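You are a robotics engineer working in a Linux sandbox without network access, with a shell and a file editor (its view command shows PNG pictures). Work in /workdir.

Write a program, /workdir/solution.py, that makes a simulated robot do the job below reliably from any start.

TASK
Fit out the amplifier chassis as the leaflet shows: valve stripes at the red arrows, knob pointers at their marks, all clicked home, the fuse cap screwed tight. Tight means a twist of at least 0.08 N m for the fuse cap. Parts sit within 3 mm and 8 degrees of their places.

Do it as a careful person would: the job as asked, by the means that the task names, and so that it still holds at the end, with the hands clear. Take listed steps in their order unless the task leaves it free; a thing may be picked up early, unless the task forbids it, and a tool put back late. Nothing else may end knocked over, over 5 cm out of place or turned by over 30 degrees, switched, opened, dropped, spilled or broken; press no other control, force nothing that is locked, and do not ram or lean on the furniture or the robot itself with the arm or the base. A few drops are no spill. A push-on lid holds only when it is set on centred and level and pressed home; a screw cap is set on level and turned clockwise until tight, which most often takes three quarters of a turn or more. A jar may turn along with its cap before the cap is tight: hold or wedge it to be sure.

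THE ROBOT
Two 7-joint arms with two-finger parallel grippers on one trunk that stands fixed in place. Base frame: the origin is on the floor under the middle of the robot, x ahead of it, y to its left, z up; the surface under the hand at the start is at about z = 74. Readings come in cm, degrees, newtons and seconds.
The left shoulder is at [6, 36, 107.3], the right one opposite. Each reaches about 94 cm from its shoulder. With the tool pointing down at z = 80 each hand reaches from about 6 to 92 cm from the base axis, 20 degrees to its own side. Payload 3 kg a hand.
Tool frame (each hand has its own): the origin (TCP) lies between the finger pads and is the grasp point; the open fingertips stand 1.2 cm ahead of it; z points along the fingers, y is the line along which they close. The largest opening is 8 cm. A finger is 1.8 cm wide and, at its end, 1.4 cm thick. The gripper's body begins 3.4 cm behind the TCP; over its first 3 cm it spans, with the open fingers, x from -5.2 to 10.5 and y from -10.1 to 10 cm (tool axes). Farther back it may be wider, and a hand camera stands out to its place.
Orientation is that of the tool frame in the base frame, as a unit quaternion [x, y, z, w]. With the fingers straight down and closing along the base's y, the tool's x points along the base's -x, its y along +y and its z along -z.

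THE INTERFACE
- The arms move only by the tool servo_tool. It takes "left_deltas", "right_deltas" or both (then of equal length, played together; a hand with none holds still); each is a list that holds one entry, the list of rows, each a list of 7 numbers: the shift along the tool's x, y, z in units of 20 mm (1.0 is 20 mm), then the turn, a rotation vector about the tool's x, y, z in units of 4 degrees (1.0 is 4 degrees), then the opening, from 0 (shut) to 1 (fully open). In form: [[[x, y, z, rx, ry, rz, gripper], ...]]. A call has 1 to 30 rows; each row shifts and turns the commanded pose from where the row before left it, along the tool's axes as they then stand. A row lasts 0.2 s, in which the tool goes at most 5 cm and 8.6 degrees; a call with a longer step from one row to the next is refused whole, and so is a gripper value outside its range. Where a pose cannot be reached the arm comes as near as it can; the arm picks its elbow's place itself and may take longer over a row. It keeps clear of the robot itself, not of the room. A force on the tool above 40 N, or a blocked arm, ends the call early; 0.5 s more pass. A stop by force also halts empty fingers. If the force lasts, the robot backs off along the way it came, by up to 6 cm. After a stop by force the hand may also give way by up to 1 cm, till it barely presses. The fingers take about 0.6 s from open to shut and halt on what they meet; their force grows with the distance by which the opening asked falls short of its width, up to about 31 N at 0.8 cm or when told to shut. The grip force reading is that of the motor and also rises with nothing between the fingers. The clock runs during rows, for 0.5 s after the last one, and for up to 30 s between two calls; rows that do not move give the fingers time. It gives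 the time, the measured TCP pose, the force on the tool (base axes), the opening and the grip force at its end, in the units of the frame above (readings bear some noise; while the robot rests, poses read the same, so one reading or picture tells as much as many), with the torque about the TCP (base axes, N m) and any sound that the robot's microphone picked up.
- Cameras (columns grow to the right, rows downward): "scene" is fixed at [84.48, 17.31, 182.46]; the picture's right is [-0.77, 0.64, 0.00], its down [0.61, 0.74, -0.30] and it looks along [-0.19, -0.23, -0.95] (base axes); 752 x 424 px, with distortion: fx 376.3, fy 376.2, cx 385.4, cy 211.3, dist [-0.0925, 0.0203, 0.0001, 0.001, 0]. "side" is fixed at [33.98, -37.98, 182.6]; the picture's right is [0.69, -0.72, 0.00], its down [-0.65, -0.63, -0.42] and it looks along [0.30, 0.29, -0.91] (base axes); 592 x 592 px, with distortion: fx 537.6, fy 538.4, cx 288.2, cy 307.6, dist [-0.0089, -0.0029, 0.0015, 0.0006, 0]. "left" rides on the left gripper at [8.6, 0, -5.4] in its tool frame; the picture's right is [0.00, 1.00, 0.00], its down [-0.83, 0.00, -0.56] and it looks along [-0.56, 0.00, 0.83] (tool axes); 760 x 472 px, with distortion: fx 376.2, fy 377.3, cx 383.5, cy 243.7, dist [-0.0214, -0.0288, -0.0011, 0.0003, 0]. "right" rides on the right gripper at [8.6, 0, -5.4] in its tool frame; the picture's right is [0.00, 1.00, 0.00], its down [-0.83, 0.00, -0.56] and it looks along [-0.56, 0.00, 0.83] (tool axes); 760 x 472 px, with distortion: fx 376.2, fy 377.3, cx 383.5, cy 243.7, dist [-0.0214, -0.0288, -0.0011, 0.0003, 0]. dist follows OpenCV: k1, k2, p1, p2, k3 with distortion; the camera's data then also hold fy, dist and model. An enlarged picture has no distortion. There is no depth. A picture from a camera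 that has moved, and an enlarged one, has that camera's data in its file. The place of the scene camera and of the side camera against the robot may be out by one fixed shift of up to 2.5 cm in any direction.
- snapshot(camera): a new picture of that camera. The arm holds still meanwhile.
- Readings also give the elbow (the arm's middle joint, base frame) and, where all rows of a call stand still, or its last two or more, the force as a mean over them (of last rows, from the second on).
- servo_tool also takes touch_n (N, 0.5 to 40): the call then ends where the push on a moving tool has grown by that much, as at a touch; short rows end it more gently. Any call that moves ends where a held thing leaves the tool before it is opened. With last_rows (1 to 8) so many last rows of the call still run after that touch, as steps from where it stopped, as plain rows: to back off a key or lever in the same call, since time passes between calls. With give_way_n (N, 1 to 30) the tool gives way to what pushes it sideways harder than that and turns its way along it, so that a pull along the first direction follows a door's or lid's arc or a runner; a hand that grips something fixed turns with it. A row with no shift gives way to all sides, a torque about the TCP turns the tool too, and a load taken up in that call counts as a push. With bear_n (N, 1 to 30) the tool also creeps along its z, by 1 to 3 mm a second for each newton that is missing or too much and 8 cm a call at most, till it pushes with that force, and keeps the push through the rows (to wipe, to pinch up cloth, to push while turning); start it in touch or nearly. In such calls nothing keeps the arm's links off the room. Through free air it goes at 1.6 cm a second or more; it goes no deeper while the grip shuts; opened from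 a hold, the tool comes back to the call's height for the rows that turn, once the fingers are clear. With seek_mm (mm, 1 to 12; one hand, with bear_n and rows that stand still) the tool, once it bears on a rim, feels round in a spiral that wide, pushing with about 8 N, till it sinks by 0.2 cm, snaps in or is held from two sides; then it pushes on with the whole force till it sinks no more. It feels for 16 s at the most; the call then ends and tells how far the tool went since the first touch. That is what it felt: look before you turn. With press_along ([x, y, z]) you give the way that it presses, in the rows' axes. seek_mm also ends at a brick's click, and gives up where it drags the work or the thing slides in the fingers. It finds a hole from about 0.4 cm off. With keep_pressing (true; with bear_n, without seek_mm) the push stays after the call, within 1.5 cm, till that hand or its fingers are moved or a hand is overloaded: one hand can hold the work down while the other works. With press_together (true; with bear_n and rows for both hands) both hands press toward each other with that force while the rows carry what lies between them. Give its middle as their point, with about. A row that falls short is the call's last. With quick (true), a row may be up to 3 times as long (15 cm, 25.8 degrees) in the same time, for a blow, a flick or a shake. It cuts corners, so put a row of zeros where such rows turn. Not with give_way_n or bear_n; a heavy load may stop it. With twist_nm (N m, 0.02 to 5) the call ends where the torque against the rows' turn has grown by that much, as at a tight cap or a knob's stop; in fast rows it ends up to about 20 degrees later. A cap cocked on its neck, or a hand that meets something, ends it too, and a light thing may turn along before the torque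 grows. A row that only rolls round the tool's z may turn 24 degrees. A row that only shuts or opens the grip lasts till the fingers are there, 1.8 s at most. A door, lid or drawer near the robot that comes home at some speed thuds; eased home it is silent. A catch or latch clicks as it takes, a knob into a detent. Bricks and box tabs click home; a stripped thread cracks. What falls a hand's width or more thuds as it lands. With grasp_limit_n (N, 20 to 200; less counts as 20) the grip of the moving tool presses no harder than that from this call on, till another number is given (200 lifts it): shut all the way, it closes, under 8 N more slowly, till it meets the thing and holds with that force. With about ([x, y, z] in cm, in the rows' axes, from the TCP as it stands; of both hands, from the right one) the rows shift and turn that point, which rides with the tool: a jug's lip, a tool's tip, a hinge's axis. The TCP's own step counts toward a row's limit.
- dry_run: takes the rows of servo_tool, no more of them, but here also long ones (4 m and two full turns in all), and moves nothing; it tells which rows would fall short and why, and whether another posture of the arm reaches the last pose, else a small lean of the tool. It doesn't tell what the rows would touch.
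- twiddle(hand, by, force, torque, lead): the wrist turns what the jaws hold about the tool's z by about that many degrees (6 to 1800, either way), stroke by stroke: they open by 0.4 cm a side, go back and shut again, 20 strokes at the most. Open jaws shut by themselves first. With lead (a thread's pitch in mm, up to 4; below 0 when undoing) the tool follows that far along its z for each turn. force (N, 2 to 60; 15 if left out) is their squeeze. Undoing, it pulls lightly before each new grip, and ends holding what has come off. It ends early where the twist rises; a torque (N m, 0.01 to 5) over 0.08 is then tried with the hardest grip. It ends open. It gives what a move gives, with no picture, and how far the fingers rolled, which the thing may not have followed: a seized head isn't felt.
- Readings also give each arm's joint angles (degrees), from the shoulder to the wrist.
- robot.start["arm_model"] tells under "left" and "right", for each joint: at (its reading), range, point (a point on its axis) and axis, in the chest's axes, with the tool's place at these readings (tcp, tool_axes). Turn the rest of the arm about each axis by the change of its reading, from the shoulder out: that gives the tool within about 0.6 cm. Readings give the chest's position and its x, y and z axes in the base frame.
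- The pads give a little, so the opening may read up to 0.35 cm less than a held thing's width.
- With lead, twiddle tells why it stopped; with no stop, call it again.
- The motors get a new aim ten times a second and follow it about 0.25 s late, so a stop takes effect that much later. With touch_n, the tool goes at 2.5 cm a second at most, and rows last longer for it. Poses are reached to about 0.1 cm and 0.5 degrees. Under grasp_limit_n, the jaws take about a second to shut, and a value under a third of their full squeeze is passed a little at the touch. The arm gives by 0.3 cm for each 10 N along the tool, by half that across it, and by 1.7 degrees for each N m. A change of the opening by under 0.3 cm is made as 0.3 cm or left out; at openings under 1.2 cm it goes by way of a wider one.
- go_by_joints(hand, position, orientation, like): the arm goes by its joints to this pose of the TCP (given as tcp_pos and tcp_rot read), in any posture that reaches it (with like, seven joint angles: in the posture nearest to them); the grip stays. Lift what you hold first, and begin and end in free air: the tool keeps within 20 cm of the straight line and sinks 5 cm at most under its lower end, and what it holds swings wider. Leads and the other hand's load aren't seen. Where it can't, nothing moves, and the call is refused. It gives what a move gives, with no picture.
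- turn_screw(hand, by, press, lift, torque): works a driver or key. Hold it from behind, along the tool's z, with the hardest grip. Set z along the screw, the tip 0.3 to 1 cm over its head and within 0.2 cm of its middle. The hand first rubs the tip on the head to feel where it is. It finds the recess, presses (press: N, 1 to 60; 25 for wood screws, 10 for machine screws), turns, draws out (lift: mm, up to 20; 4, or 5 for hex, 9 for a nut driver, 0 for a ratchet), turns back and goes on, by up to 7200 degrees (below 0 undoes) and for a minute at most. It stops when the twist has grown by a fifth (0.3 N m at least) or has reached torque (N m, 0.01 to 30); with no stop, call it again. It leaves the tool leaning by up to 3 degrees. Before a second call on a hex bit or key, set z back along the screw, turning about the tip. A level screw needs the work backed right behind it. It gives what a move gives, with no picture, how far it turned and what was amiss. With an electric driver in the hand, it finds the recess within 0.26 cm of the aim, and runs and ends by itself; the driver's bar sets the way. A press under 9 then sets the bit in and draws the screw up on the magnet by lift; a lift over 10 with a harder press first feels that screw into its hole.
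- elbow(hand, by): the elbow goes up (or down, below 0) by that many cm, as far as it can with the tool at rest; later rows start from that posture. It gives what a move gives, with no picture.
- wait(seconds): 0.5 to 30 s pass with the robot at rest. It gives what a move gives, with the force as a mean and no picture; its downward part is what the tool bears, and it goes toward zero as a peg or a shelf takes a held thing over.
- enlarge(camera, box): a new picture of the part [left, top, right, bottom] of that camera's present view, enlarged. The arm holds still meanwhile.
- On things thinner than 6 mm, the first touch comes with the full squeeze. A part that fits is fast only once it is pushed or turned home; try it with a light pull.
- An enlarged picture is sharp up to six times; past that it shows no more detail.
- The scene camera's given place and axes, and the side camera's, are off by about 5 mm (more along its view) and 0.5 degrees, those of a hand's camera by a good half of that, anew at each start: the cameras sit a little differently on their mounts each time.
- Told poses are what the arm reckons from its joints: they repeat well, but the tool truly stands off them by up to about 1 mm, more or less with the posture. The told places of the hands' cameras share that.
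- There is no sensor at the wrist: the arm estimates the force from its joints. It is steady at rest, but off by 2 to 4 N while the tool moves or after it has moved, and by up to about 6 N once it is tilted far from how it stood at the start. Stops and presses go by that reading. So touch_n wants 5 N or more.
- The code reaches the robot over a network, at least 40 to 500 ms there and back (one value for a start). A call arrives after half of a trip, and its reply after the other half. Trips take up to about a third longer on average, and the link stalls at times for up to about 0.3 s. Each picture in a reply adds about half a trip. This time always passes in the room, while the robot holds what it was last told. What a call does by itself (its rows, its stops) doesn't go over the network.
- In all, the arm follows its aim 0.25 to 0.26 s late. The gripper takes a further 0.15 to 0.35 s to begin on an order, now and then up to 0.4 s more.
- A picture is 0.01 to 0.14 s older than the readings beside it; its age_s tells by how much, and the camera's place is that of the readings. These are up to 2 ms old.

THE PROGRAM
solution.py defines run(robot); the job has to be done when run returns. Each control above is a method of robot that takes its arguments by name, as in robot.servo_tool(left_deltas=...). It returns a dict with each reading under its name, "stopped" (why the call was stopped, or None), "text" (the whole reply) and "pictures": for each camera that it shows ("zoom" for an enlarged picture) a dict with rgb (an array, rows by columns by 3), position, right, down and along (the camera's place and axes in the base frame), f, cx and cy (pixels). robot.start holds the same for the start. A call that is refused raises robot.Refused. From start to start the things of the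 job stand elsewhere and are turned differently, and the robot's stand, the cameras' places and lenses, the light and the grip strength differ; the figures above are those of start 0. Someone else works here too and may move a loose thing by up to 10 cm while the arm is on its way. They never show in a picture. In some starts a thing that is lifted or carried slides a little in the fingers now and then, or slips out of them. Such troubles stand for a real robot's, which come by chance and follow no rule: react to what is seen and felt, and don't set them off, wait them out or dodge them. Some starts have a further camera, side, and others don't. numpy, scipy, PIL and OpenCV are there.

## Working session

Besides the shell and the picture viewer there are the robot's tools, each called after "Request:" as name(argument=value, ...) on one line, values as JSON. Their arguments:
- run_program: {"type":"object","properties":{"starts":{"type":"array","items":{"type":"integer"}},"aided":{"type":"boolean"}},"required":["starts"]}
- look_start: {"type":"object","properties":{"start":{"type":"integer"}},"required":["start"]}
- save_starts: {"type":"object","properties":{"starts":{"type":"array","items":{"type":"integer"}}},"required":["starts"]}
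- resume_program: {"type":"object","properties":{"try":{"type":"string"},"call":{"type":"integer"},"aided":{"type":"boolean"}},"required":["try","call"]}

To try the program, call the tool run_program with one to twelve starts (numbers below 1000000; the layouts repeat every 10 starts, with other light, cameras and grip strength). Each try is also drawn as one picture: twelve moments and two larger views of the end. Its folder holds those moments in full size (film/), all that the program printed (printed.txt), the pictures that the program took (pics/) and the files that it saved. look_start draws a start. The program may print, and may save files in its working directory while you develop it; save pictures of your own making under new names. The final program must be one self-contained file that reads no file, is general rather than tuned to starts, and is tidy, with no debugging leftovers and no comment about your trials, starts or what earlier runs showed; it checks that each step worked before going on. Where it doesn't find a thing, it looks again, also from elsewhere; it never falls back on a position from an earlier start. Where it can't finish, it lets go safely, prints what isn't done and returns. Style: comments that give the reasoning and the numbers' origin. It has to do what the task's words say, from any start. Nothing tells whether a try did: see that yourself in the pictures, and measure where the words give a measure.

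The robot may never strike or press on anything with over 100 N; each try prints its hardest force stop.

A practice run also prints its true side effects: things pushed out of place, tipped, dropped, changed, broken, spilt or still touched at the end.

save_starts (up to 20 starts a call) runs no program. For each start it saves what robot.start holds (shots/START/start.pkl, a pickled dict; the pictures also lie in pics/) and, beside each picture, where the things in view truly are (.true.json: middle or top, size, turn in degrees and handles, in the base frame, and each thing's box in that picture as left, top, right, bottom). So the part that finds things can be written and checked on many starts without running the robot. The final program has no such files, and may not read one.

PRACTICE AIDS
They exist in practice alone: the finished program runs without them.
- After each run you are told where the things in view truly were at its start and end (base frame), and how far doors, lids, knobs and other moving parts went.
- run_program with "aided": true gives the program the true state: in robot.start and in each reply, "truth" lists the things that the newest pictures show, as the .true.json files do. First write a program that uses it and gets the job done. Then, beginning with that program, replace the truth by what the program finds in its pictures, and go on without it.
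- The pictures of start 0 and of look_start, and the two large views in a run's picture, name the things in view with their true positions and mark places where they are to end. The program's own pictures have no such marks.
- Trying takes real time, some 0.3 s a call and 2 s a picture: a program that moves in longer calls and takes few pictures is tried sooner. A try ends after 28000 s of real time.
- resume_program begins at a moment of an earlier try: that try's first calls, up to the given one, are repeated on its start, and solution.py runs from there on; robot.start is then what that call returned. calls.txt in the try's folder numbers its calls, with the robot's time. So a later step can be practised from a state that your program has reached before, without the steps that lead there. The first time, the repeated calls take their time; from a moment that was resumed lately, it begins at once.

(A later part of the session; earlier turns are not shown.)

```bash
cd /workdir && cat dev/devtail.py dev/log.sh dev/env.py dev/t.py dev/t2.py dev/plan_t.py dev/mont.py build.sh; ls runs; ls runs/015_start2 | head -30; ls dev
```

```text
# ================= DEV =================
import time, pickle, traceback, os
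np.set_printoptions(precision=2, suppress=True, linewidth=220)
class Spy:
    def __init__(s, robot): s.r = robot; s.start = robot.start; s.Refused = robot.Refused; s.n = 0; s.clock = 0; s.truth = robot.start.get('truth')
    def __getattr__(s, name):
        f = getattr(s.r, name)
        def call(**kw):
            r = f(**kw); s.n += 1; s.clock = r.get('clock', s.clock); s.truth = r.get('truth') or s.truth
            if name != 'enlarge':
                side = kw.get('hand') or ('left' if 'left_deltas' in kw else 'right')
                extra = [l[:200] for l in r['text'].split('\n') if l and not l.startswith(('left_', 'right_', 'chest', 'clock', 'left joints', 'right joints'))]
                how = {k: v for k, v in kw.items() if 'deltas' not in k and k != 'press_along'}
                if extra or how or VERBOSE: print(f'    #{s.n} t={s.clock:.0f} {side[0]} {how or ""} p={r[side + "_tcp_pos"]} F={r[side + "_ft_force"]} o={r[side + "_opening"]} g={r[side + "_grip_force"]}', *extra, flush=True)
            return r
        return call
VERBOSE = False
SPY = None
def desc(pose): return f'{place_of(pose)} tilt {angle_between(axis_of(pose), UP):.1f}/{bearing(axis_of(pose)):.0f} spin {bearing(pose[:3, 0]):.1f}'
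def wrap_method(cls, name, before=None, after=None):
    f = getattr(cls, name) if cls else globals()[name]
    def g(*a, **k):
        if before: before(*a, **k)
        r = f(*a, **k)
        if after: after(r, *a, **k)
        return r
    setattr(cls, name, g) if cls else globals().__setitem__(name, g)
def overlay(v, items, name):
    im = np.ascontiguousarray((255 * (v.rgb[:, :, ::-1] / 255.) ** 0.8).astype(np.uint8)); im[v.clear == 0] = im[v.clear == 0] * 0.6
    for shape, pose, c in items:
        X, T, w = v.outline(shape, pose[None])
        for u in v.project(X[0][w[0] > 0]):
            if abs(u).max() < 3000: cv2.circle(im, (int(u[0] * 16), int(u[1] * 16)), 22, c, -1, cv2.LINE_AA, 4)
    cv2.imwrite(f'o{SPY.n:04d}_{name}.jpg', im)
def near_truth(place):
    t = min(SPY.truth or [], key=lambda t: norm(place - t['centre']), default=None)
    return f"| truth {t['name']} {t['centre']} tilt {t.get('tilt')} yaw {t.get('yaw')}" if t and norm(place - t['centre']) < 2 else ''
LAST = {}
def _pic(v, arm, *a): LAST['view'] = v; LAST.setdefault('views', []).append(v); del LAST['views'][:-40]
wrap_method(Arm, 'picture', after=_pic)
def _held(pose, view, kind, guess):
    d = np.linalg.inv(view.tool) @ pose; g = np.linalg.inv(view.tool) @ guess; sc = agreement([view], kind.shape, pose[None])[0]
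    print(f'  held #{SPY.n} score {sc:.2f} shift {place_of(d) - place_of(g)} turn {swing(axis_of(g), axis_of(d))} hold {place_of(d)} world {place_of(pose)}', near_truth(place_of(pose)))
    overlay(view, [(kind.shape, guess, (0, 0, 255)), (kind.shape, pose, (0, 255, 0))], 'held')
wrap_method(None, 'fit_held', after=_held)
def _sight(pose, view, ch):
    wire = CHASSIS.wire[view.shows(carry(ch, CHASSIS.wire[:, :3]))]
    print(f'  chassis #{SPY.n} n {len(wire)}', None if pose is None else (place_of(pose) - place_of(ch), round(float(agreement([view], Flat([wire]), pose[None])[0]), 2) if len(wire) else 0))
    if pose is None: overlay(view, [(CHASSIS, ch, (0, 0, 255))], 'chassis')
wrap_method(None, 'sight_chassis', after=_sight)
def _study0(job, part, views=()): LAST['n'] = SPY.n; LAST['pose'] = part.pose; LAST['k'] = LAST['views'][-1] if LAST.get('views') else None; LAST['given'] = list(views)
def _study(r, job, part, views=()):
    V = LAST['views']; V = LAST['given'] + V[(V.index(LAST['k']) + 1 if LAST['k'] in V else 0):]
    sc = agreement(V, part.kind.shape, part.pose[None])[0]
    print(f'  study #{LAST["n"]}-{SPY.n} {part.kind.name} views {len(V)} score {sc:.2f} {desc(part.pose)} marked {part.marked} moved {part.place - place_of(LAST["pose"])}',
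          f'off seat {part.place - place_of(part.seat.pose(job.bench.chassis))}' if part.seat else '', near_truth(part.place))
    if sc < 0.6:
        for i, v in enumerate(V): overlay(v, [(part.kind.shape, part.pose, (0, 255, 0))], f'study{i}')
wrap_method(Scout, 'study', _study0, _study)
def _appr(job, part, m):
    lean = lambda T: angle_between(axis_of(T), -UP)
    print(f'  move #{SPY.n} {m.arm.side} cost {m.cost:.1f} lean {lean(m.start):.0f}/{lean(m.end):.0f} w {m.width:.1f} op {m.opening:.1f} from {place_of(m.start)} to {place_of(m.end)}', 'SEAT' if m.seat else '')
wrap_method(Job, 'approach', _appr, lambda r, job, part, m: print(f'  gripped #{SPY.n} o={m.arm.opening} hold {place_of(m.arm.hold)}'))
_bf = best_fit
def best_fit(views, shape, guesses, prior, reaches, tolerance=0.12):
    r = _bf(views, shape, guesses, prior, reaches, tolerance)
    if reaches == (0.3, 0.2, 0.12) and len(views) == 1:
        print(f'  hover #{SPY.n} score {r[1]:.2f} shift {place_of(r[0]) - place_of(guesses[0])}')
        if r[1] < 0.6: overlay(views[0], [(shape, r[0], (0, 255, 0))], 'hover')
    return r
wrap_method(Job, 'fit', lambda job, seat: print(f'=== {SEATS.index(seat)} {seat.kind.name} #{SPY.n} t={SPY.clock:.0f} real={time.time() - T0:.0f}', flush=True),
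            lambda r, job, seat: RESULT.append(r))
def _anew(r, b, *a):
    print(f'found {len(b.parts)} #{SPY.n} t={SPY.clock:.0f} real={time.time() - T0:.0f} chassis {desc(b.chassis)} holders {len(b.holders)}')
    for p in b.parts:
        if not p.seat: print('     ', p.kind.name, desc(p.pose), near_truth(p.place))
wrap_method(Bench, 'find_anew', after=_anew)
RESULT = []
_run = run
def run(robot):
    global SPY, T0
    SPY, T0 = Spy(robot), time.time()
    try: (globals().get('experiment') or _run)(SPY)
    except Exception: traceback.print_exc(); print(traceback.format_exc())
    print('RESULT', ''.join('+' if r else '-' for r in RESULT), f't={SPY.clock:.0f} real={time.time() - T0:.0f} calls={SPY.n}')
#!/bin/bash
# log.sh run [from to]  - condensed log
grep -v "^      [a-z]" runs/$1/printed.txt | sed 's/ stops so far: [0-9]*, the hardest at [0-9]* N//' | grep -v "^    #.*g=[0-9.]*$" | sed 's/stopped in row 5 (.* hand): it sank and bears again.*/SANK/; s/the [a-z]* tool went since the first touch/went/; s/stopped in row [0-9]* (.* hand): the force on the tool changed by as much.*/TOUCH/; s/{.seek_mm.: \([0-9.]*\), .bear_n.: \([0-9.]*\)}/seek\1,\2/; s/| truth [a-z ]*/| /; s/; the commanded pose.*//; s/array//; s/hand out of reach, approached as far as the arm can/REACH/; s/  */ /g; s/ marked False//' | cut -c1-${W:-210} | awk -v a=${2:-0} -v b=${3:-99999} '{ if (match($0,/#[0-9]+/)) n=substr($0,RSTART+1,RLENGTH-1)+0; if (n>=a && n<=b) print }'
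import sys,glob,time; sys.path.insert(0,'/workdir/dev')
from data import load,RUNS
from mont import mont
for f in sorted(glob.glob('/workdir/src/[0-9]*.py')): exec(compile(open(f).read(),f,'exec'))
class FakeArm:
    def __init__(s,side): s.side=side; s.mount=np.eye(4); s.white=np.ones(3); s.tool=None
def views_of(s):
    M,T=load(s); arms={k:FakeArm(k) for k in('left','right')}; V=[]
    for m in M:
        v=View(m['pic'],arms[m['side']],m['target']); v.tag=m['tag']; v.tool=m['tool']; v.file=m['file']; v.target=m['target']
        for sg in(-1,1): v.hide(carry(m['tool'],np.r_[corners((-1.1,1.1),(sg*3.9,sg*5.6),(1.35,-1)),corners((-1.3,1.3),(sg*3.9,sg*7),(-3.5,-2))]))
        V.append(v)
    return V,T,arms
def draw(v,items,gain=1.0):
    im=np.ascontiguousarray((255*np.clip(v.rgb[:,:,::-1]*gain/255.,0,1)**0.8).astype(np.uint8))
    for shape,pose,*c in items:
        X,T,w=v.outline(shape,pose[None])
        for u in v.project(X[0][w[0]>0]):
            if abs(u).max()<3000: cv2.circle(im,(int(u[0]*16),int(u[1]*16)),20,c[0] if c else (0,255,0),-1,cv2.LINE_AA,4)
    return im
def crop(v,im,X,cm,size=260):
    u=v.project(np.array([X]))[0]; h=cm*v.f/norm(X-place_of(v.camera))/2; k=size/(2*h)
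    return cv2.warpAffine(im,np.array([[k,0,-(u[0]-h)*k],[0,k,-(u[1]-h)*k]]),(size,size),flags=cv2.INTER_AREA if k<1 else cv2.INTER_CUBIC)
import os; DEBUG=os.environ.get('DEBUG')
exec(open("/workdir/dev/env.py").read())
import pickle
np.set_printoptions(precision=1,suppress=True,linewidth=200)
for s in map(int,sys.argv[1:]):
    t0=time.time()
    V,T,arms=views_of(s); C=np.array([t['centre'] for t in T if 'chassis' in t['name']][0]); C[2]=79.3
    ch=calibrate([v for v in V if v.tag=='cal'],frame(place=C),list(arms.values()))
    B=Bench(ch); S=[v for v in V if v.tag=='survey']
    B.find_furniture(S+[v for v in V if v.tag=='wide']); t1=time.time()
    F=B.find_parts(S,[q.kind for q in SEATS],place_of(ch)+[-4,-3,0],(27,52))
    print('\nstart',s,round(t1-t0),round(time.time()-t1),len(F),len(B.holders))
    for p in F:
        t=min(T,key=lambda t:norm(p.place-t['centre'])); ok=norm(p.place-t["centre"])<0.2 and abs(p.tilt-t['tilt'])<8 and t['name'][:3] in (p.kind.name[:3],'gla')
        if (not ok and (p.tilt>1 or p.kind.name[:4] not in ("yell","whit","fuse"))) or p.score<0.6: print('  ',p.kind.name.ljust(17),round(p.score,2),p.place-C,round(p.tilt),round(float(bearing(axis_of(p.pose)))),*((t['name'],t['tilt'],p.place-t['centre']) if norm(p.place-t['centre'])<1.5 else ()))
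    W=[q.kind for q in SEATS]; [W.remove(p.kind) for p in F]; print('   missing',[k.name for k in W],'rest',{k:(float(round(a,2)),b) for k,(a,b) in B.rest.items() if a>0.35})
    pickle.dump((ch,[(p.kind.name,p.pose) for p in F],B.ground,B.fixed,B.bare,[(HOLDERS.index(h),p) for h,p in B.holders],B.leaflet),open(f'/workdir/dev/world{s}.pkl','wb'))
exec(open("/workdir/dev/plan_t.py").read().rsplit("if __name__",1)[0])
np.set_printoptions(precision=2,suppress=True,linewidth=200)
ims=[]
for s,at in ((0,(3.7,24.7)),(9,(3.9,23.2)),(3,(3.7,25.5)),(5,(-0.9,18)),(8,(-0.3,17.6)),(3,(13.3,24.1)),(5,(13.6,23.9)),(6,(3.7,23.4)),(8,(11.6,-23))):
    B=world(s); c=place_of(B.chassis); p=min(B.parts,key=lambda p:norm((p.place-c)[:2]-at))
    if p.kind is SMALL_VALVE: B.parts=[q for q in B.parts if q is p or 'valve' not in q.kind.name]
    if p.kind is OUTPUT_VALVE: B.parts=[q for q in B.parts if q is p or q.kind is not OUTPUT_VALVE]
    arms=[Arm(R,'left'),Arm(R,'right')]; P=Planner(B,arms,p,SEATS[0]); g=P.grasps; room=P.room
    tools=(P.pose@g.poses).reshape(-1,4,4); op=np.broadcast_to(g.openings,g.poses.shape[:2]).ravel(); gi=np.arange(len(tools))%len(g.costs)
    lean,roll=angle_between(axis_of(tools),-UP),np.abs(angle_between(tools[:,:3,1],UP)-90); m=(lean<61)&(roll<31); tools,op,gi,lean,roll=tools[m],op[m],gi[m],lean[m],roll[m]
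    it=np.zeros(MAP_SIZE,np.float32); raise_over(it,p.kind,p.pose)
    F=carry(tools,fingers(op)); Bd=carry(tools,BODY)
    f=(F[...,2]-room.grown[...,0][cells_of(F)]).min(1); fi=(F[...,2]-it[cells_of(F)]).min(1); b=(Bd[...,2]-room.grown[...,1][cells_of(Bd)]).min(1)-0.1
    st=np.min([np.maximum(a.posture(tools)[0],a.posture(shifted(tools,7*UP))[0]) for a in arms],0)
    w=np.minimum(np.minimum(f,fi),b)-100*~np.isfinite(st); print(s,p.kind.name,p.place-c,axis_of(p.pose))
    for k in np.argsort(-w)[:3]: print('   f %.2f it %.2f body %.2f strain %.2f lean %.0f roll %.0f w %.1f op %.1f cost %.1f'%(f[k],fi[k],b[k],st[k],lean[k],roll[k],g.widths[gi[k]],op[k],g.costs[gi[k]]),place_of(tools[k])-c)
    k=w.argmax(); H=np.maximum(room.heights,it); i,j=cells_of(p.place); im=cv2.applyColorMap(((H[i-60:i+60,j-60:j+60]-74)*28).clip(0,255).astype(np.uint8),cv2.COLORMAP_JET); im=cv2.resize(im,None,fx=3,fy=3,interpolation=0)
    for X in np.r_[F[k][F[k][:,2]<place_of(tools[k])[2]+0.5],Bd[k][:68]]: u=((X[:2]-CORNER)/CELL-[i-60,j-60]+0.5)*3; cv2.circle(im,(int(u[1]),int(u[0])),1,(255,255,255),-1)
    ims.append(im[::-1,::-1].copy())
cv2.imwrite('pics/a.png',mont(ims,5))
exec(open("/workdir/dev/env.py").read())
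import pickle
np.set_printoptions(precision=1,suppress=True,linewidth=200)
KINDS={q.kind.name:q.kind for q in SEATS}
class R: start=pickle.load(open(sorted(glob.glob('/workdir/shots/*/start.pkl'))[0],'rb'))
def world(s):
    ch,F,ground,fixed,bare,H,leaf=pickle.load(open(f'/workdir/dev/world{s}.pkl','rb'))
    B=Bench(ch); B.ground,B.fixed,B.bare,B.leaflet=ground,fixed,bare,leaf; B.holders=[(HOLDERS[i],p) for i,p in H]
    B.parts=[Part(KINDS[n],p) for n,p in F]; return B
def simulate(B,rng,verbose=True):
    arms=[Arm(R,'left'),Arm(R,'right')]; out=[]
    for p in B.parts:
        p.pose=p.pose@frame(yawed(rng.uniform(0,360))); p.marked=p.tilt<45
    for seat in SEATS:
        line=seat.kind.name[:8]+':'
        for hop in range(5):
            P=min((Planner(B,arms,p,seat) for p in B.parts if p.kind is seat.kind and not p.seat),key=lambda P:P.taking.min()+DETOUR*(P.part.tilt>6))
            m=P.best()
            if m is None: line+=f' FAIL {P.part.place-place_of(B.chassis)} tilt {P.part.tilt:.0f} take {P.taking.min():.1f} seat {P.seating.min():.1f}'; P.part.pose=seat.pose(B.chassis); P.part.seat=seat; break
            p=P.part; lean=lambda T:angle_between(axis_of(T),-UP)
            p.pose=m.end@np.linalg.inv(m.start)@p.pose; p.marked=p.tilt<45
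            line+=f' {m.arm.side[0]}{lean(m.start):.0f}/{lean(m.end):.0f}'+('E' if m.width>4 else '')+('s' if m.opening-m.width<0.9 else '')+f'({m.cost:.0f})'+('_' if p.tilt>45 else '')
            if m.seat: p.seat=seat; p.pose=seat.pose(B.chassis); break
        out.append(line)
    return out
if __name__=='__main__':
  for s in map(int,sys.argv[1:]):
    t0=time.time(); B=world(s); have=[p.kind for p in B.parts]
    if len(have)<18: print('start',s,'incomplete'); continue
    print('start',s,' | '.join(simulate(B,np.random.default_rng(s))),round(time.time()-t0),flush=True)
#!/usr/bin/env python3
"""mont.py out cols scale files..."""
import sys,cv2,numpy as np,os
def mont(ims,cols,labels=None):
    h=max(i.shape[0] for i in ims);w=max(i.shape[1] for i in ims)
    rows=(len(ims)+cols-1)//cols
    out=np.zeros((rows*h,cols*w,3),np.uint8)
    for k,i in enumerate(ims):
        if i.ndim==2: i=cv2.cvtColor(i,cv2.COLOR_GRAY2BGR)
        y,x=k//cols*h,k%cols*w
        out[y:y+i.shape[0],x:x+i.shape[1]]=i
        if labels: cv2.putText(out,labels[k],(x+3,y+14),0,0.45,(0,255,255),1)
    return out
if __name__=='__main__':
    out,cols,sc=sys.argv[1],int(sys.argv[2]),float(sys.argv[3]); fs=sys.argv[4:]
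    ims=[cv2.imread(f) for f in fs]
    if sc!=1: ims=[cv2.resize(i,None,fx=sc,fy=sc,interpolation=cv2.INTER_AREA) for i in ims]
    cv2.imwrite(out,mont(ims,cols,[os.path.basename(f)[:-4] for f in fs]))
#!/bin/bash
# build.sh [final | experiment file]
cd /workdir
if [ "$1" = final ]; then cat src/[0-9]*.py > solution.py; else cat src/[0-9]*.py dev/devtail.py $1 > solution.py; fi
python3 -m py_compile solution.py && wc -l solution.py
002_start2
003_start2
004_start2
005_start2
006_start2
007_start7
008_start0
009_start2
010_start2
011_start2
012_start2
013_start3
014_start0
014_start1
014_start11
014_start14
014_start17
014_start2
014_start4
014_start5
014_start6
014_start7
014_start8
014_start9
015_start1
015_start2
015_start7
calls.txt
film
film.png
o0094_held.jpg
o0116_held.jpg
o0151_hover.jpg
o0158_held.jpg
o0179_held.jpg
o0199_held.jpg
o0220_held.jpg
o0242_held.jpg
o0259_held.jpg
o0275_held.jpg
o0295_held.jpg
o0312_held.jpg
o0352_held.jpg
o0354_held.jpg
o0372_held.jpg
o0390_held.jpg
o0413_held.jpg
o0438_held.jpg
o0455_held.jpg
o0473_held.jpg
o0494_held.jpg
o0496_held.jpg
o0514_held.jpg
o0516_held.jpg
o0525_study0.jpg
o0525_study1.jpg
o0527_hover.jpg
arm0.py
base.py
cal0.py
ch.pkl
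ch2.pkl
ch3.pkl
collect.py
data.py
devtail.py
env.py
inst.pkl
io_.py
log.sh
look.py
m_ch.py
m_ch2.py
m_ch3.py
m_f.py
m_p.py
meas.py
mont.py
plan_t.py
prof.py
prof2.py
prof3.py
t.py
t2.py
world0.pkl
world1.pkl
world11.pkl
world14.pkl
world17.pkl
world2.pkl
world3.pkl
world4.pkl
world5.pkl
world6.pkl
world7.pkl
world8.pkl
world9.pkl
```

```bash
cd /workdir; W=190 dev/log.sh 015_start2 | sed -n 1,140p
```

```text
 chassis #21 n 342 (([-0.01, 0. , 0.01]), 0.89)
 chassis #21 n 296 (([-0.02, -0.01, 0.01]), 0.84)
 chassis #21 n 376 (([-0. , -0. , -0.01]), 0.89)
 chassis #21 n 360 (([-0.01, -0.04, 0.02]), 0.88)
 chassis #21 n 343 (([ 0.04, 0.01, -0.01]), 0.87)
 chassis #21 n 341 (([0.02, 0.02, 0.01]), 0.89)
 chassis #21 n 380 (([0. , 0.03, 0. ]), 0.89)
 chassis #21 n 277 (([-0.02, 0.03, -0.02]), 0.88)
found 18 #82 t=184 real=160 chassis [71.5 -1.09 79.3 ] tilt 0.1/90 spin -0.0 holders 3
=== 0 output valve #82 t=184 real=160
 study #82-86 output valve views 2 score 0.72 [80.01 28.91 79.81] tilt 0.0/109 spin -155.1 marked True moved [0.06 0.01 0. ] | [80.0, 29.0, 79.7] tilt 0 yaw -65.0
 move #86 left cost 0.8 lean 0/0 w 2.8 op 4.8 from [80.01 28.91 81.96] to [77.11 11.41 86.44] SEAT
 hover #88 score 0.80 shift [-0.02 0.06 -0.01]
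 gripped #91 o=2.73 hold [-0.01 0. 2.13]
 held #94 score 0.89 shift [0.02 0.05 0.05] turn [-0.19 -0.64 -0. ] hold [0.01 0.05 2.19] world [77.21 11.4 86.42] | [77.2, 11.4, 86.4] tilt 0 yaw -90.0
 chassis #94 n 193 (([ 0.01, -0.01, 0.03]), 0.86)
 #96 t=249 l seek4.0,28.0 p=[77.12, 11.44, 86.4] F=[-0.5, 0.0, 0.6] o=2.73 g=30.9 went: [0.06, 0.03, -0.8] heard: snap SANK
 study #99-101 output valve views 2 score 0.83 [77.15 11.37 84.16] tilt 0.5/-42 spin 179.5 marked True moved [ 0. -0.1 -0.05] off seat [ 0.04 -0.04 -0.13] | [77.1, 11.4, 84.3] tilt 1 yaw -90
=== 1 output valve #101 t=259 real=201
 study #101-106 output valve views 2 score 0.81 [71.84 21.56 77.53] tilt 92.1/-175 spin -108.3 moved [0.02 0.01 0.01] | [71.8, 21.6, 77.5] tilt 92 yaw 107.0
 move #106 left cost 46.6 lean 2/10 w 2.8 op 4.8 from [69.66 21.35 78.57] to [ 57.25 -22.01 77.48] 
 hover #108 score 0.84 shift [ 0.02 0.03 -0. ]
 gripped #111 o=2.65 hold [-2.14 -0. 1.11]
 held #116 score 0.68 shift [ 0.11 -0.02 -0.1 ] turn [ 0. 1.42 -0.14] hold [-2.04 -0.02 1. ] world [ 59.3 -22.23 77.96] | [59.4, -22.2, 78.2] tilt 100 yaw 116.0
 #118 t=305 l {'touch_n': 5.0} p=[57.27, -21.91, 77.86] F=[-0.6, -0.8, 2.6] o=2.65 g=30.8 TOUCH
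Trouble: the output valve isn't where it was.
found 18 #140 t=360 real=261 chassis [71.5 -1.09 79.3 ] tilt 0.1/90 spin -0.0 holders 3
 study #140-145 output valve views 2 score 0.74 [ 59.91 -23.47 76.28] tilt 92.1/165 spin 177.6 moved [0.02 0.04 0.01] | [59.9, -23.4, 76.3] tilt 92 yaw -115.0
 move #145 left cost 25.3 lean 32/60 w 2.8 op 3.6 from [ 57.58 -22.84 76.63] to [64.08 19.63 81.85] 
 hover #151 score 0.56 shift [ 0.02 -0.04 0.01]
 gripped #154 o=2.69 hold [-1.9 0. 1.61]
 held #158 score 0.81 shift [-0.05 0. -0.1 ] turn [-0.03 -1.69 -0.05] hold [-1.94 0. 1.52] world [64.17 19.22 81.05] | [64.1, 19.0, 81.1] tilt 3 yaw 68.0
 #160 t=423 l {'touch_n': 5.0} p=[64.05, 19.69, 81.88] F=[-2.2, -1.5, 0.8] o=2.69 g=30.9 TOUCH
 study #162-169 output valve views 3 score 0.90 [63.82 18.52 79.45] tilt 0.0/-20 spin -21.5 marked True moved [-0.15 -0.75 -0.01] | [63.8, 18.6, 79.4] tilt 0 yaw 68.0
 move #169 left cost 1.9 lean 8/7 w 2.8 op 4.8 from [63.82 18.52 82.6 ] to [77.1 4.91 87.45] SEAT
 hover #172 score 0.89 shift [-0.06 -0.03 -0.01]
 gripped #175 o=2.73 hold [-0.41 0. 3.09]
 held #179 score 0.87 shift [-0.03 0.1 -0.05] turn [-0.42 -0.03 -0.06] hold [-0.45 0.1 3.04] world [77.21 4.86 86.58] | [77.2, 4.9, 86.6] tilt 1 yaw -90.0
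 chassis #179 n 124 (([0. , 0. , 0.03]), 0.88)
 #181 t=481 l seek4.0,28.0 p=[77.15, 4.98, 87.35] F=[-1.2, 1.6, 2.3] o=2.73 g=30.4 went: [0.11, 0.03, -0.86] heard: snap SANK
 study #184-187 output valve views 2 score 0.90 [77.12 4.88 84.15] tilt 0.1/-43 spin 179.9 marked True moved [-0.04 -0. -0.13] off seat [ 0.02 -0.03 -0.15] | [77.1, 5.0, 84.2] tilt 0 yaw -90
=== 2 rectifier valve #187 t=493 real=342
 study #187-191 rectifier valve views 2 score 0.90 [80.02 35.91 79.01] tilt 0.0/-180 spin -145.2 marked True moved [0.07 0.04 0. ] | [80.0, 36.0, 78.9] tilt 0 yaw -55.0
 move #191 left cost 4.8 lean 8/8 w 2.8 op 4.8 from [80.02 35.91 81.36] to [77.1 -1.59 85.85] SEAT
 hover #193 score 0.89 shift [-0.04 0. -0.01]
 gripped #196 o=2.71 hold [ 0.32 -0. 2.29]
 held #199 score 0.58 shift [0.06 0.03 0.06] turn [-0.16 -0.04 0.02] hold [0.38 0.03 2.35] world [77.14 -1.49 85.77] | [77.2, -1.5, 85.7] tilt 0 yaw -90.0
 chassis #199 n 70 (([ 0., -0., -0.]), 0.85)
 #201 t=532 l seek4.0,28.0 p=[77.13, -1.61, 85.81] F=[-2.8, -0.2, 2.2] o=2.71 g=30.9 went: [0.04, 0.0, -0.83] heard: snap SANK
 study #204-206 rectifier valve views 2 score 0.62 [77.16 -1.65 83.39] tilt 1.0/-52 spin 179.3 marked True moved [ 0.06 -0.13 -0.04] off seat [ 0.06 -0.06 -0.11] | [77.1, -1.6, 83.5] tilt 1 
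=== 3 small valve #206 t=541 real=375
 study #206-211 small valve views 2 score 0.93 [71.04 35.89 78.13] tilt 0.0/-120 spin 179.1 moved [0.09 0.01 0. ] | [71.0, 36.0, 78.1] tilt 0 yaw -90.0
 move #211 left cost 2.0 lean 0/0 w 2.0 op 4.0 from [71.04 35.89 79.78] to [69.71 11.41 84.14] SEAT
 hover #214 score 0.90 shift [-0.05 -0.08 -0. ]
 gripped #217 o=1.95 hold [-0.06 0. 1.7 ]
 held #220 score 0.92 shift [-0.01 -0.03 0.01] turn [-0.06 0.07 0. ] hold [-0.07 -0.03 1.71] world [69.72 11.38 84.2 ] | [69.8, 11.4, 84.2] tilt 0 yaw 172.0
 chassis #220 n 152 (([-0.01, -0. , 0.02]), 0.88)
 #222 t=599 l seek4.0,28.0 p=[69.62, 11.66, 84.55] F=[-5.2, 1.7, 10.3] o=1.95 g=30.9 went: [-0.05, 0.18, -0.18]
 #223 t=609 l seek4.0,28.0 p=[69.56, 11.55, 83.89] F=[0.5, 0.3, 0.7] o=1.95 g=31.5 went: [-0.03, -0.1, -0.64] heard: snap SANK
 study #226-228 small valve views 2 score 0.92 [69.73 11.4 82.33] tilt 0.5/-132 spin 78.8 moved [ 0.07 -0.04 0.15] off seat [ 0.02 -0.01 -0.16] | [69.7, 11.5, 82.4] tilt 0 yaw 174.0
=== 4 small valve #228 t=619 real=444
 study #228-233 small valve views 2 score 0.92 [71.03 28.86 78.13] tilt 0.0/172 spin 179.1 moved [ 0.09 -0.02 -0. ] | [71.0, 29.0, 78.1] tilt 0 yaw -90.0
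 move #233 left cost 2.5 lean 7/7 w 2.0 op 4.0 from [71.03 28.86 79.78] to [69.71 5.41 84.15] SEAT
 hover #235 score 0.92 shift [-0.07 0.04 0. ]
 gripped #238 o=1.95 hold [-0.19 0. 1.73]
 held #242 score 0.89 shift [0.05 0.06 0.06] turn [0.04 0.47 0.01] hold [-0.14 0.06 1.79] world [69.79 5.34 84.19] | [69.7, 5.3, 84.2] tilt 0 yaw 121.0
 chassis #242 n 147 (([ 0.02, -0.02, 0.01]), 0.85)
 #244 t=675 l seek4.0,28.0 p=[69.52, 5.6, 84.79] F=[-3.8, -4.8, 10.4] o=1.95 g=31.0 went: [-0.18, 0.09, 0.0]
 #245 t=686 l seek4.0,28.0 p=[69.05, 5.27, 84.24] F=[-0.3, 0.9, 5.5] o=1.95 g=30.8 went: [-0.48, -0.33, -0.57] heard: snap SANK
 study #248-251 small valve views 2 score 0.92 [69.46 5.32 82.46] tilt 10.1/-173 spin 26.2 moved [0.23 0.04 0.01] off seat [-0.25 -0.09 -0.03] | [69.3, 5.4, 82.5] tilt 8 yaw 120.0
 move #251 left cost 11.9 lean 3/8 w 2.0 op 4.0 from [69.17 5.29 84.09] to [64. 19.2 79.3] 
 hover #253 score 0.87 shift [-0.05 -0.04 -0. ]
 gripped #256 o=1.95 hold [-0.22 -0. 1.68]
 #257 t=711 l {'touch_n': 20.0} p=[69.14, 5.28, 85.77] F=[0.1, -0.1, -0.8] o=1.95 g=31.0 heard: pop
 held #259 score 0.87 shift [ 0.11 0.04 -0.09] turn [-0.03 1.62 -0. ] hold [-0.11 0.04 1.59] world [64. 19.26 79.21] | [64.0, 19.2, 79.2] tilt 2 yaw 34.0
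 #261 t=721 l {'touch_n': 5.0} p=[64.0, 19.17, 79.22] F=[0.6, 1.0, 1.2] o=1.95 g=31.1 TOUCH
 study #263-267 small valve views 2 score 0.91 [64.05 19.16 77.65] tilt 0.0/150 spin -60.1 moved [ 0.01 -0.06 0.02] | [64.1, 19.2, 77.6] tilt 0 yaw 34.0
 move #267 left cost 2.1 lean 7/7 w 2.0 op 4.0 from [64.05 19.16 79.3 ] to [69.71 5.41 84.15] SEAT
 hover #269 score 0.92 shift [ 0. 0.06 -0. ]
 gripped #272 o=1.97 hold [-0.23 -0. 1.64]
 held #275 score 0.90 shift [0.08 0.02 0.01] turn [0.18 0.36 0.02] hold [-0.15 0.02 1.65] world [69.79 5.35 84.21] | [69.7, 5.4, 84.2] tilt 1 yaw -46.0
 chassis #275 n 142 (([ 0.02, -0.01, 0.02]), 0.86)
 #277 t=773 l seek4.0,28.0 p=[69.3, 5.43, 84.43] F=[1.3, -0.7, 5.8] o=1.95 g=31.1 went: [-0.38, -0.02, -0.22]
 #278 t=776 l {'touch_n': 33.0} p=[69.41, 5.44, 83.92] F=[-3.0, -1.9, 27.8] o=1.95 g=31.1 heard: snap
 study #281-283 small valve views 2 score 0.92 [69.54 5.38 82.42] tilt 4.9/-171 spin -142.0 moved [ 0.06 -0.04 0.15] off seat [-0.17 -0.03 -0.08] | [69.5, 5.4, 82.5] tilt 5 yaw -38.0
=== 5 small valve #283 t=788 real=584
 study #283-287 small valve views 2 score 0.92 [62.78 24.9 75.83] tilt 89.7/-140 spin -49.3 moved [0.06 0.02 0.04] | [62.7, 24.9, 75.8] tilt 90 yaw 131.0
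 move #287 left cost 41.3 lean 0/0 w 2.0 op 4.0 from [62.14 24.35 76.33] to [63.18 20.54 76.28] 
 hover #289 score 0.88 shift [-0.03 -0.02 0. ]
 gripped #292 o=1.91 hold [-0.86 0. 0.53]
 held #295 score 0.80 shift [-0.06 -0.03 -0.12] turn [0. 0.14 0. ] hold [-0.92 -0.03 0.41] world [63.55 19.69 77.4 ] | [63.6, 19.8, 77.4] tilt 90 yaw 30.0
 #297 t=825 l {'touch_n': 5.0} p=[63.2, 20.6, 76.29] F=[0.4, -0.3, 0.5] o=1.91 g=31.3 TOUCH
 study #299-303 small valve views 2 score 0.91 [63.64 19.7 75.8 ] tilt 89.7/120 spin -149.7 moved [ 0.02 -0.08 -0.08] | [63.6, 19.8, 75.8] tilt 90 yaw 30.0
 move #303 left cost 21.9 lean 30/60 w 2.0 op 4.0 from [63. 20.8 76.54] to [63.6 20.34 78.93] 
 hover #305 score 0.81 shift [-0.03 0.04 -0. ]
 gripped #308 o=1.91 hold [-0.71 0. 1.29]
 held #312 score 0.86 shift [ 0.13 0. -0.01] turn [ 0.02 -1.06 0.03] hold [-0.58 0. 1.28] world [63.65 19.57 79.32] | [63.6, 19.7, 79.3] tilt 0 yaw -124.0
 #314 t=870 l {'touch_n': 5.0} p=[63.57, 20.45, 78.82] F=[-1.4, -1.2, 2.9] o=1.91 g=30.5 TOUCH
 study #316-322 small valve views 2 score 0.93 [63.57 19.57 77.65] tilt 0.0/-101 spin 47.0 moved [ 0.01 -0.04 -0.05] | [63.6, 19.7, 77.6] tilt 0 yaw -124.0
 move #322 left cost 2.0 lean 0/0 w 2.0 op 4.0 from [63.57 19.57 79.3 ] to [69.7 -0.59 84.15] SEAT
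 hover #324 score 0.90 shift [-0.01 0.08 -0. ]
 gripped #327 o=1.95 hold [0.06 0. 1.7 ]
 #329 t=914 l p=[64.07, 17.86, 85.81] F=[-0.6, 0.8, 0.6] o=0.0 g=23.2 stopped in row 5 (left hand): the held thing left the tool
Trouble: the small valve slipped out of the fingers.
found 18 #339 t=937 real=669 chassis [71.5 -1.09 79.3 ] tilt 0.1/90 spin -0.0 holders 3
 study #339-343 small valve views 2 score 0.91 [66.22 19.49 76.31] tilt 71.8/-1 spin -33.6 moved [-0.02 0.03 0.16] | [66.3, 19.6, 76.3] tilt 72 yaw -102.0
 move #343 left cost 46.7 lean 10/15 w 2.0 op 4.0 from [66.23 19.6 76.97] to [63.49 19.79 76.41] 
 hover #346 score 0.84 shift [0.05 0.01 0. ]
 gripped #349 o=1.93 hold [-0.06 -0. 0.61]
 held #352 score 0.88 shift [ 0.3 -0.02 -0.53] turn [ 0.02 -1.01 0.08] hold [ 0.24 -0.02 0.08] world [63.42 19.89 77.72] | [63.6, 19.5, 77.4] tilt 89 yaw 28.0
 held #354 score 0.82 shift [-0.08 -0.01 0.04] turn [ 0.03 -0.16 0.11] hold [ 0.15 -0.02 0.13] world [63.6 19.59 77.3 ] | [63.8, 19.3, 76.9] tilt 88 yaw 28.0
 #356 t=987 l {'touch_n': 5.0} p=[63.7, 19.5, 76.37] F=[-0.4, 0.6, 2.7] o=1.93 g=31.5 TOUCH
 study #358-362 small valve views 2 score 0.93 [63.63 19.07 75.81] tilt 89.9/119 spin 148.4 moved [ 0.01 -0.52 -0.41] | [63.6, 19.2, 75.8] tilt 90 yaw 29.0
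 move #362 left cost 21.9 lean 30/60 w 2.0 op 4.0 from [63. 20.17 76.55] to [63.6 20.34 78.93] 
 hover #365 score 0.82 shift [-0. -0.04 0.01]
 gripped #368 o=1.91 hold [-0.71 0. 1.32]
 held #372 score 0.85 shift [ 0.13 -0. -0.13] turn [-0. -1.45 -0. ] hold [-0.59 -0. 1.19] world [63.66 19.69 79.25] | [63.7, 19.8, 79.2] tilt 0 yaw 144.0
 #374 t=1032 l {'touch_n': 5.0} p=[63.59, 20.32, 78.77] F=[-1.8, -2.9, 2.0] o=1.91 g=30.8 TOUCH
 study #376-382 small valve views 2 score 0.93 [63.59 19.46 77.65] tilt 0.0/-136 spin -89.8 moved [-0.01 -0.09 -0.04] | [63.6, 19.6, 77.6] tilt 0 yaw 145.0
 move #382 left cost 2.0 lean 0/0 w 2.0 op 4.0 from [63.59 19.46 79.3 ] to [69.7 -0.59 84.15] SEAT
 hover #384 score 0.91 shift [ 0.01 0.12 -0. ]
 gripped #387 o=1.95 hold [-0.02 0. 1.65]
 held #390 score 0.87 shift [ 0.1 -0.02 0.02] turn [-0.06 0.46 -0. ] hold [ 0.07 -0.02 1.66] world [69.59 -0.7 84.41] | [69.7, -0.5, 84.4] tilt 0 yaw -116.0
 chassis #390 n 102 (([ 0.01, 0. , -0. ]), 0.87)
 #392 t=1091 l seek4.0,28.0 p=[69.48, -0.47, 84.23] F=[-1.2, -1.0, 0.0] o=1.95 g=31.0 went: [-0.24, 0.09, -0.44] SANK
 #393 t=1094 l {'touch_n': 33.0} p=[69.53, -0.5, 83.99] F=[-5.6, 0.6, 23.6] o=1.95 g=31.2 heard: snap
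 study #396-398 small valve views 2 score 0.91 [69.66 -0.56 82.38] tilt 1.6/116 spin 9.7 moved [0.15 0.05 0.05] off seat [-0.04 0.03 -0.12] | [69.7, -0.5, 82.5] tilt 2 yaw -116.0
=== 6 screening can #398 t=1104 real=770
 study #398-404 screening can views 2 score 0.82 [ 81.52 -38.07 78.05] tilt 0.0/35 spin -0.0 moved [ 0.08 -0.01 0. ] | [81.5, -38.0, 78.0] tilt 0 yaw -90.0
 move #404 right cost 4.6 lean 7/7 w 2.8 op 4.8 from [ 81.47 -38.11 80.59] to [69.65 11.39 85.24] SEAT
 hover #406 score 0.79 shift [-0. 0.01 -0.01]
 gripped #409 o=2.69 hold [0.17 0. 2.42]
 held #413 score 0.90 shift [-0.04 -0.02 0.03] turn [ 0.02 -0.18 -0. ] hold [ 0.13 -0.02 2.46] world [69.72 11.48 89.89] | [69.7, 11.5, 90.0] tilt 1 yaw -110.0
 chassis #413 n 23 (([0., 0., 0.]), 0.8)
 #415 t=1164 r seek4.0,28.0 p=[69.54, 11.45, 84.99] F=[-1.2, -2.2, 2.5] o=2.65 g=30.4 went: [-0.03, 0.06, -0.19] heard: snap SANK
 study #418-422 screening can views 2 score 0.94 [69.73 11.42 82.64] tilt 0.5/71 spin -20.4 moved [ 0. -0.02 0.1 ] off seat [ 0.03 0.01 -0.05] | [69.7, 11.5, 82.7] tilt 0 yaw -114.0
=== 7 screening can #422 t=1183 real=822
 study #422-428 screening can views 2 score 0.85 [ 75.62 -28.85 76.14] tilt 90.6/83 spin -7.6 moved [ 0.07 0.02 -0.02] | [75.6, -28.9, 76.2] tilt 90 yaw 172.0
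 move #428 right cost 31.8 lean 14/15 w 2.8 op 4.8 from [ 75.47 -30.01 76.63] to [ 64.79 -30.58 76.67] 
 hover #431 score 0.79 shift [-0.02 -0.03 -0. ]
```

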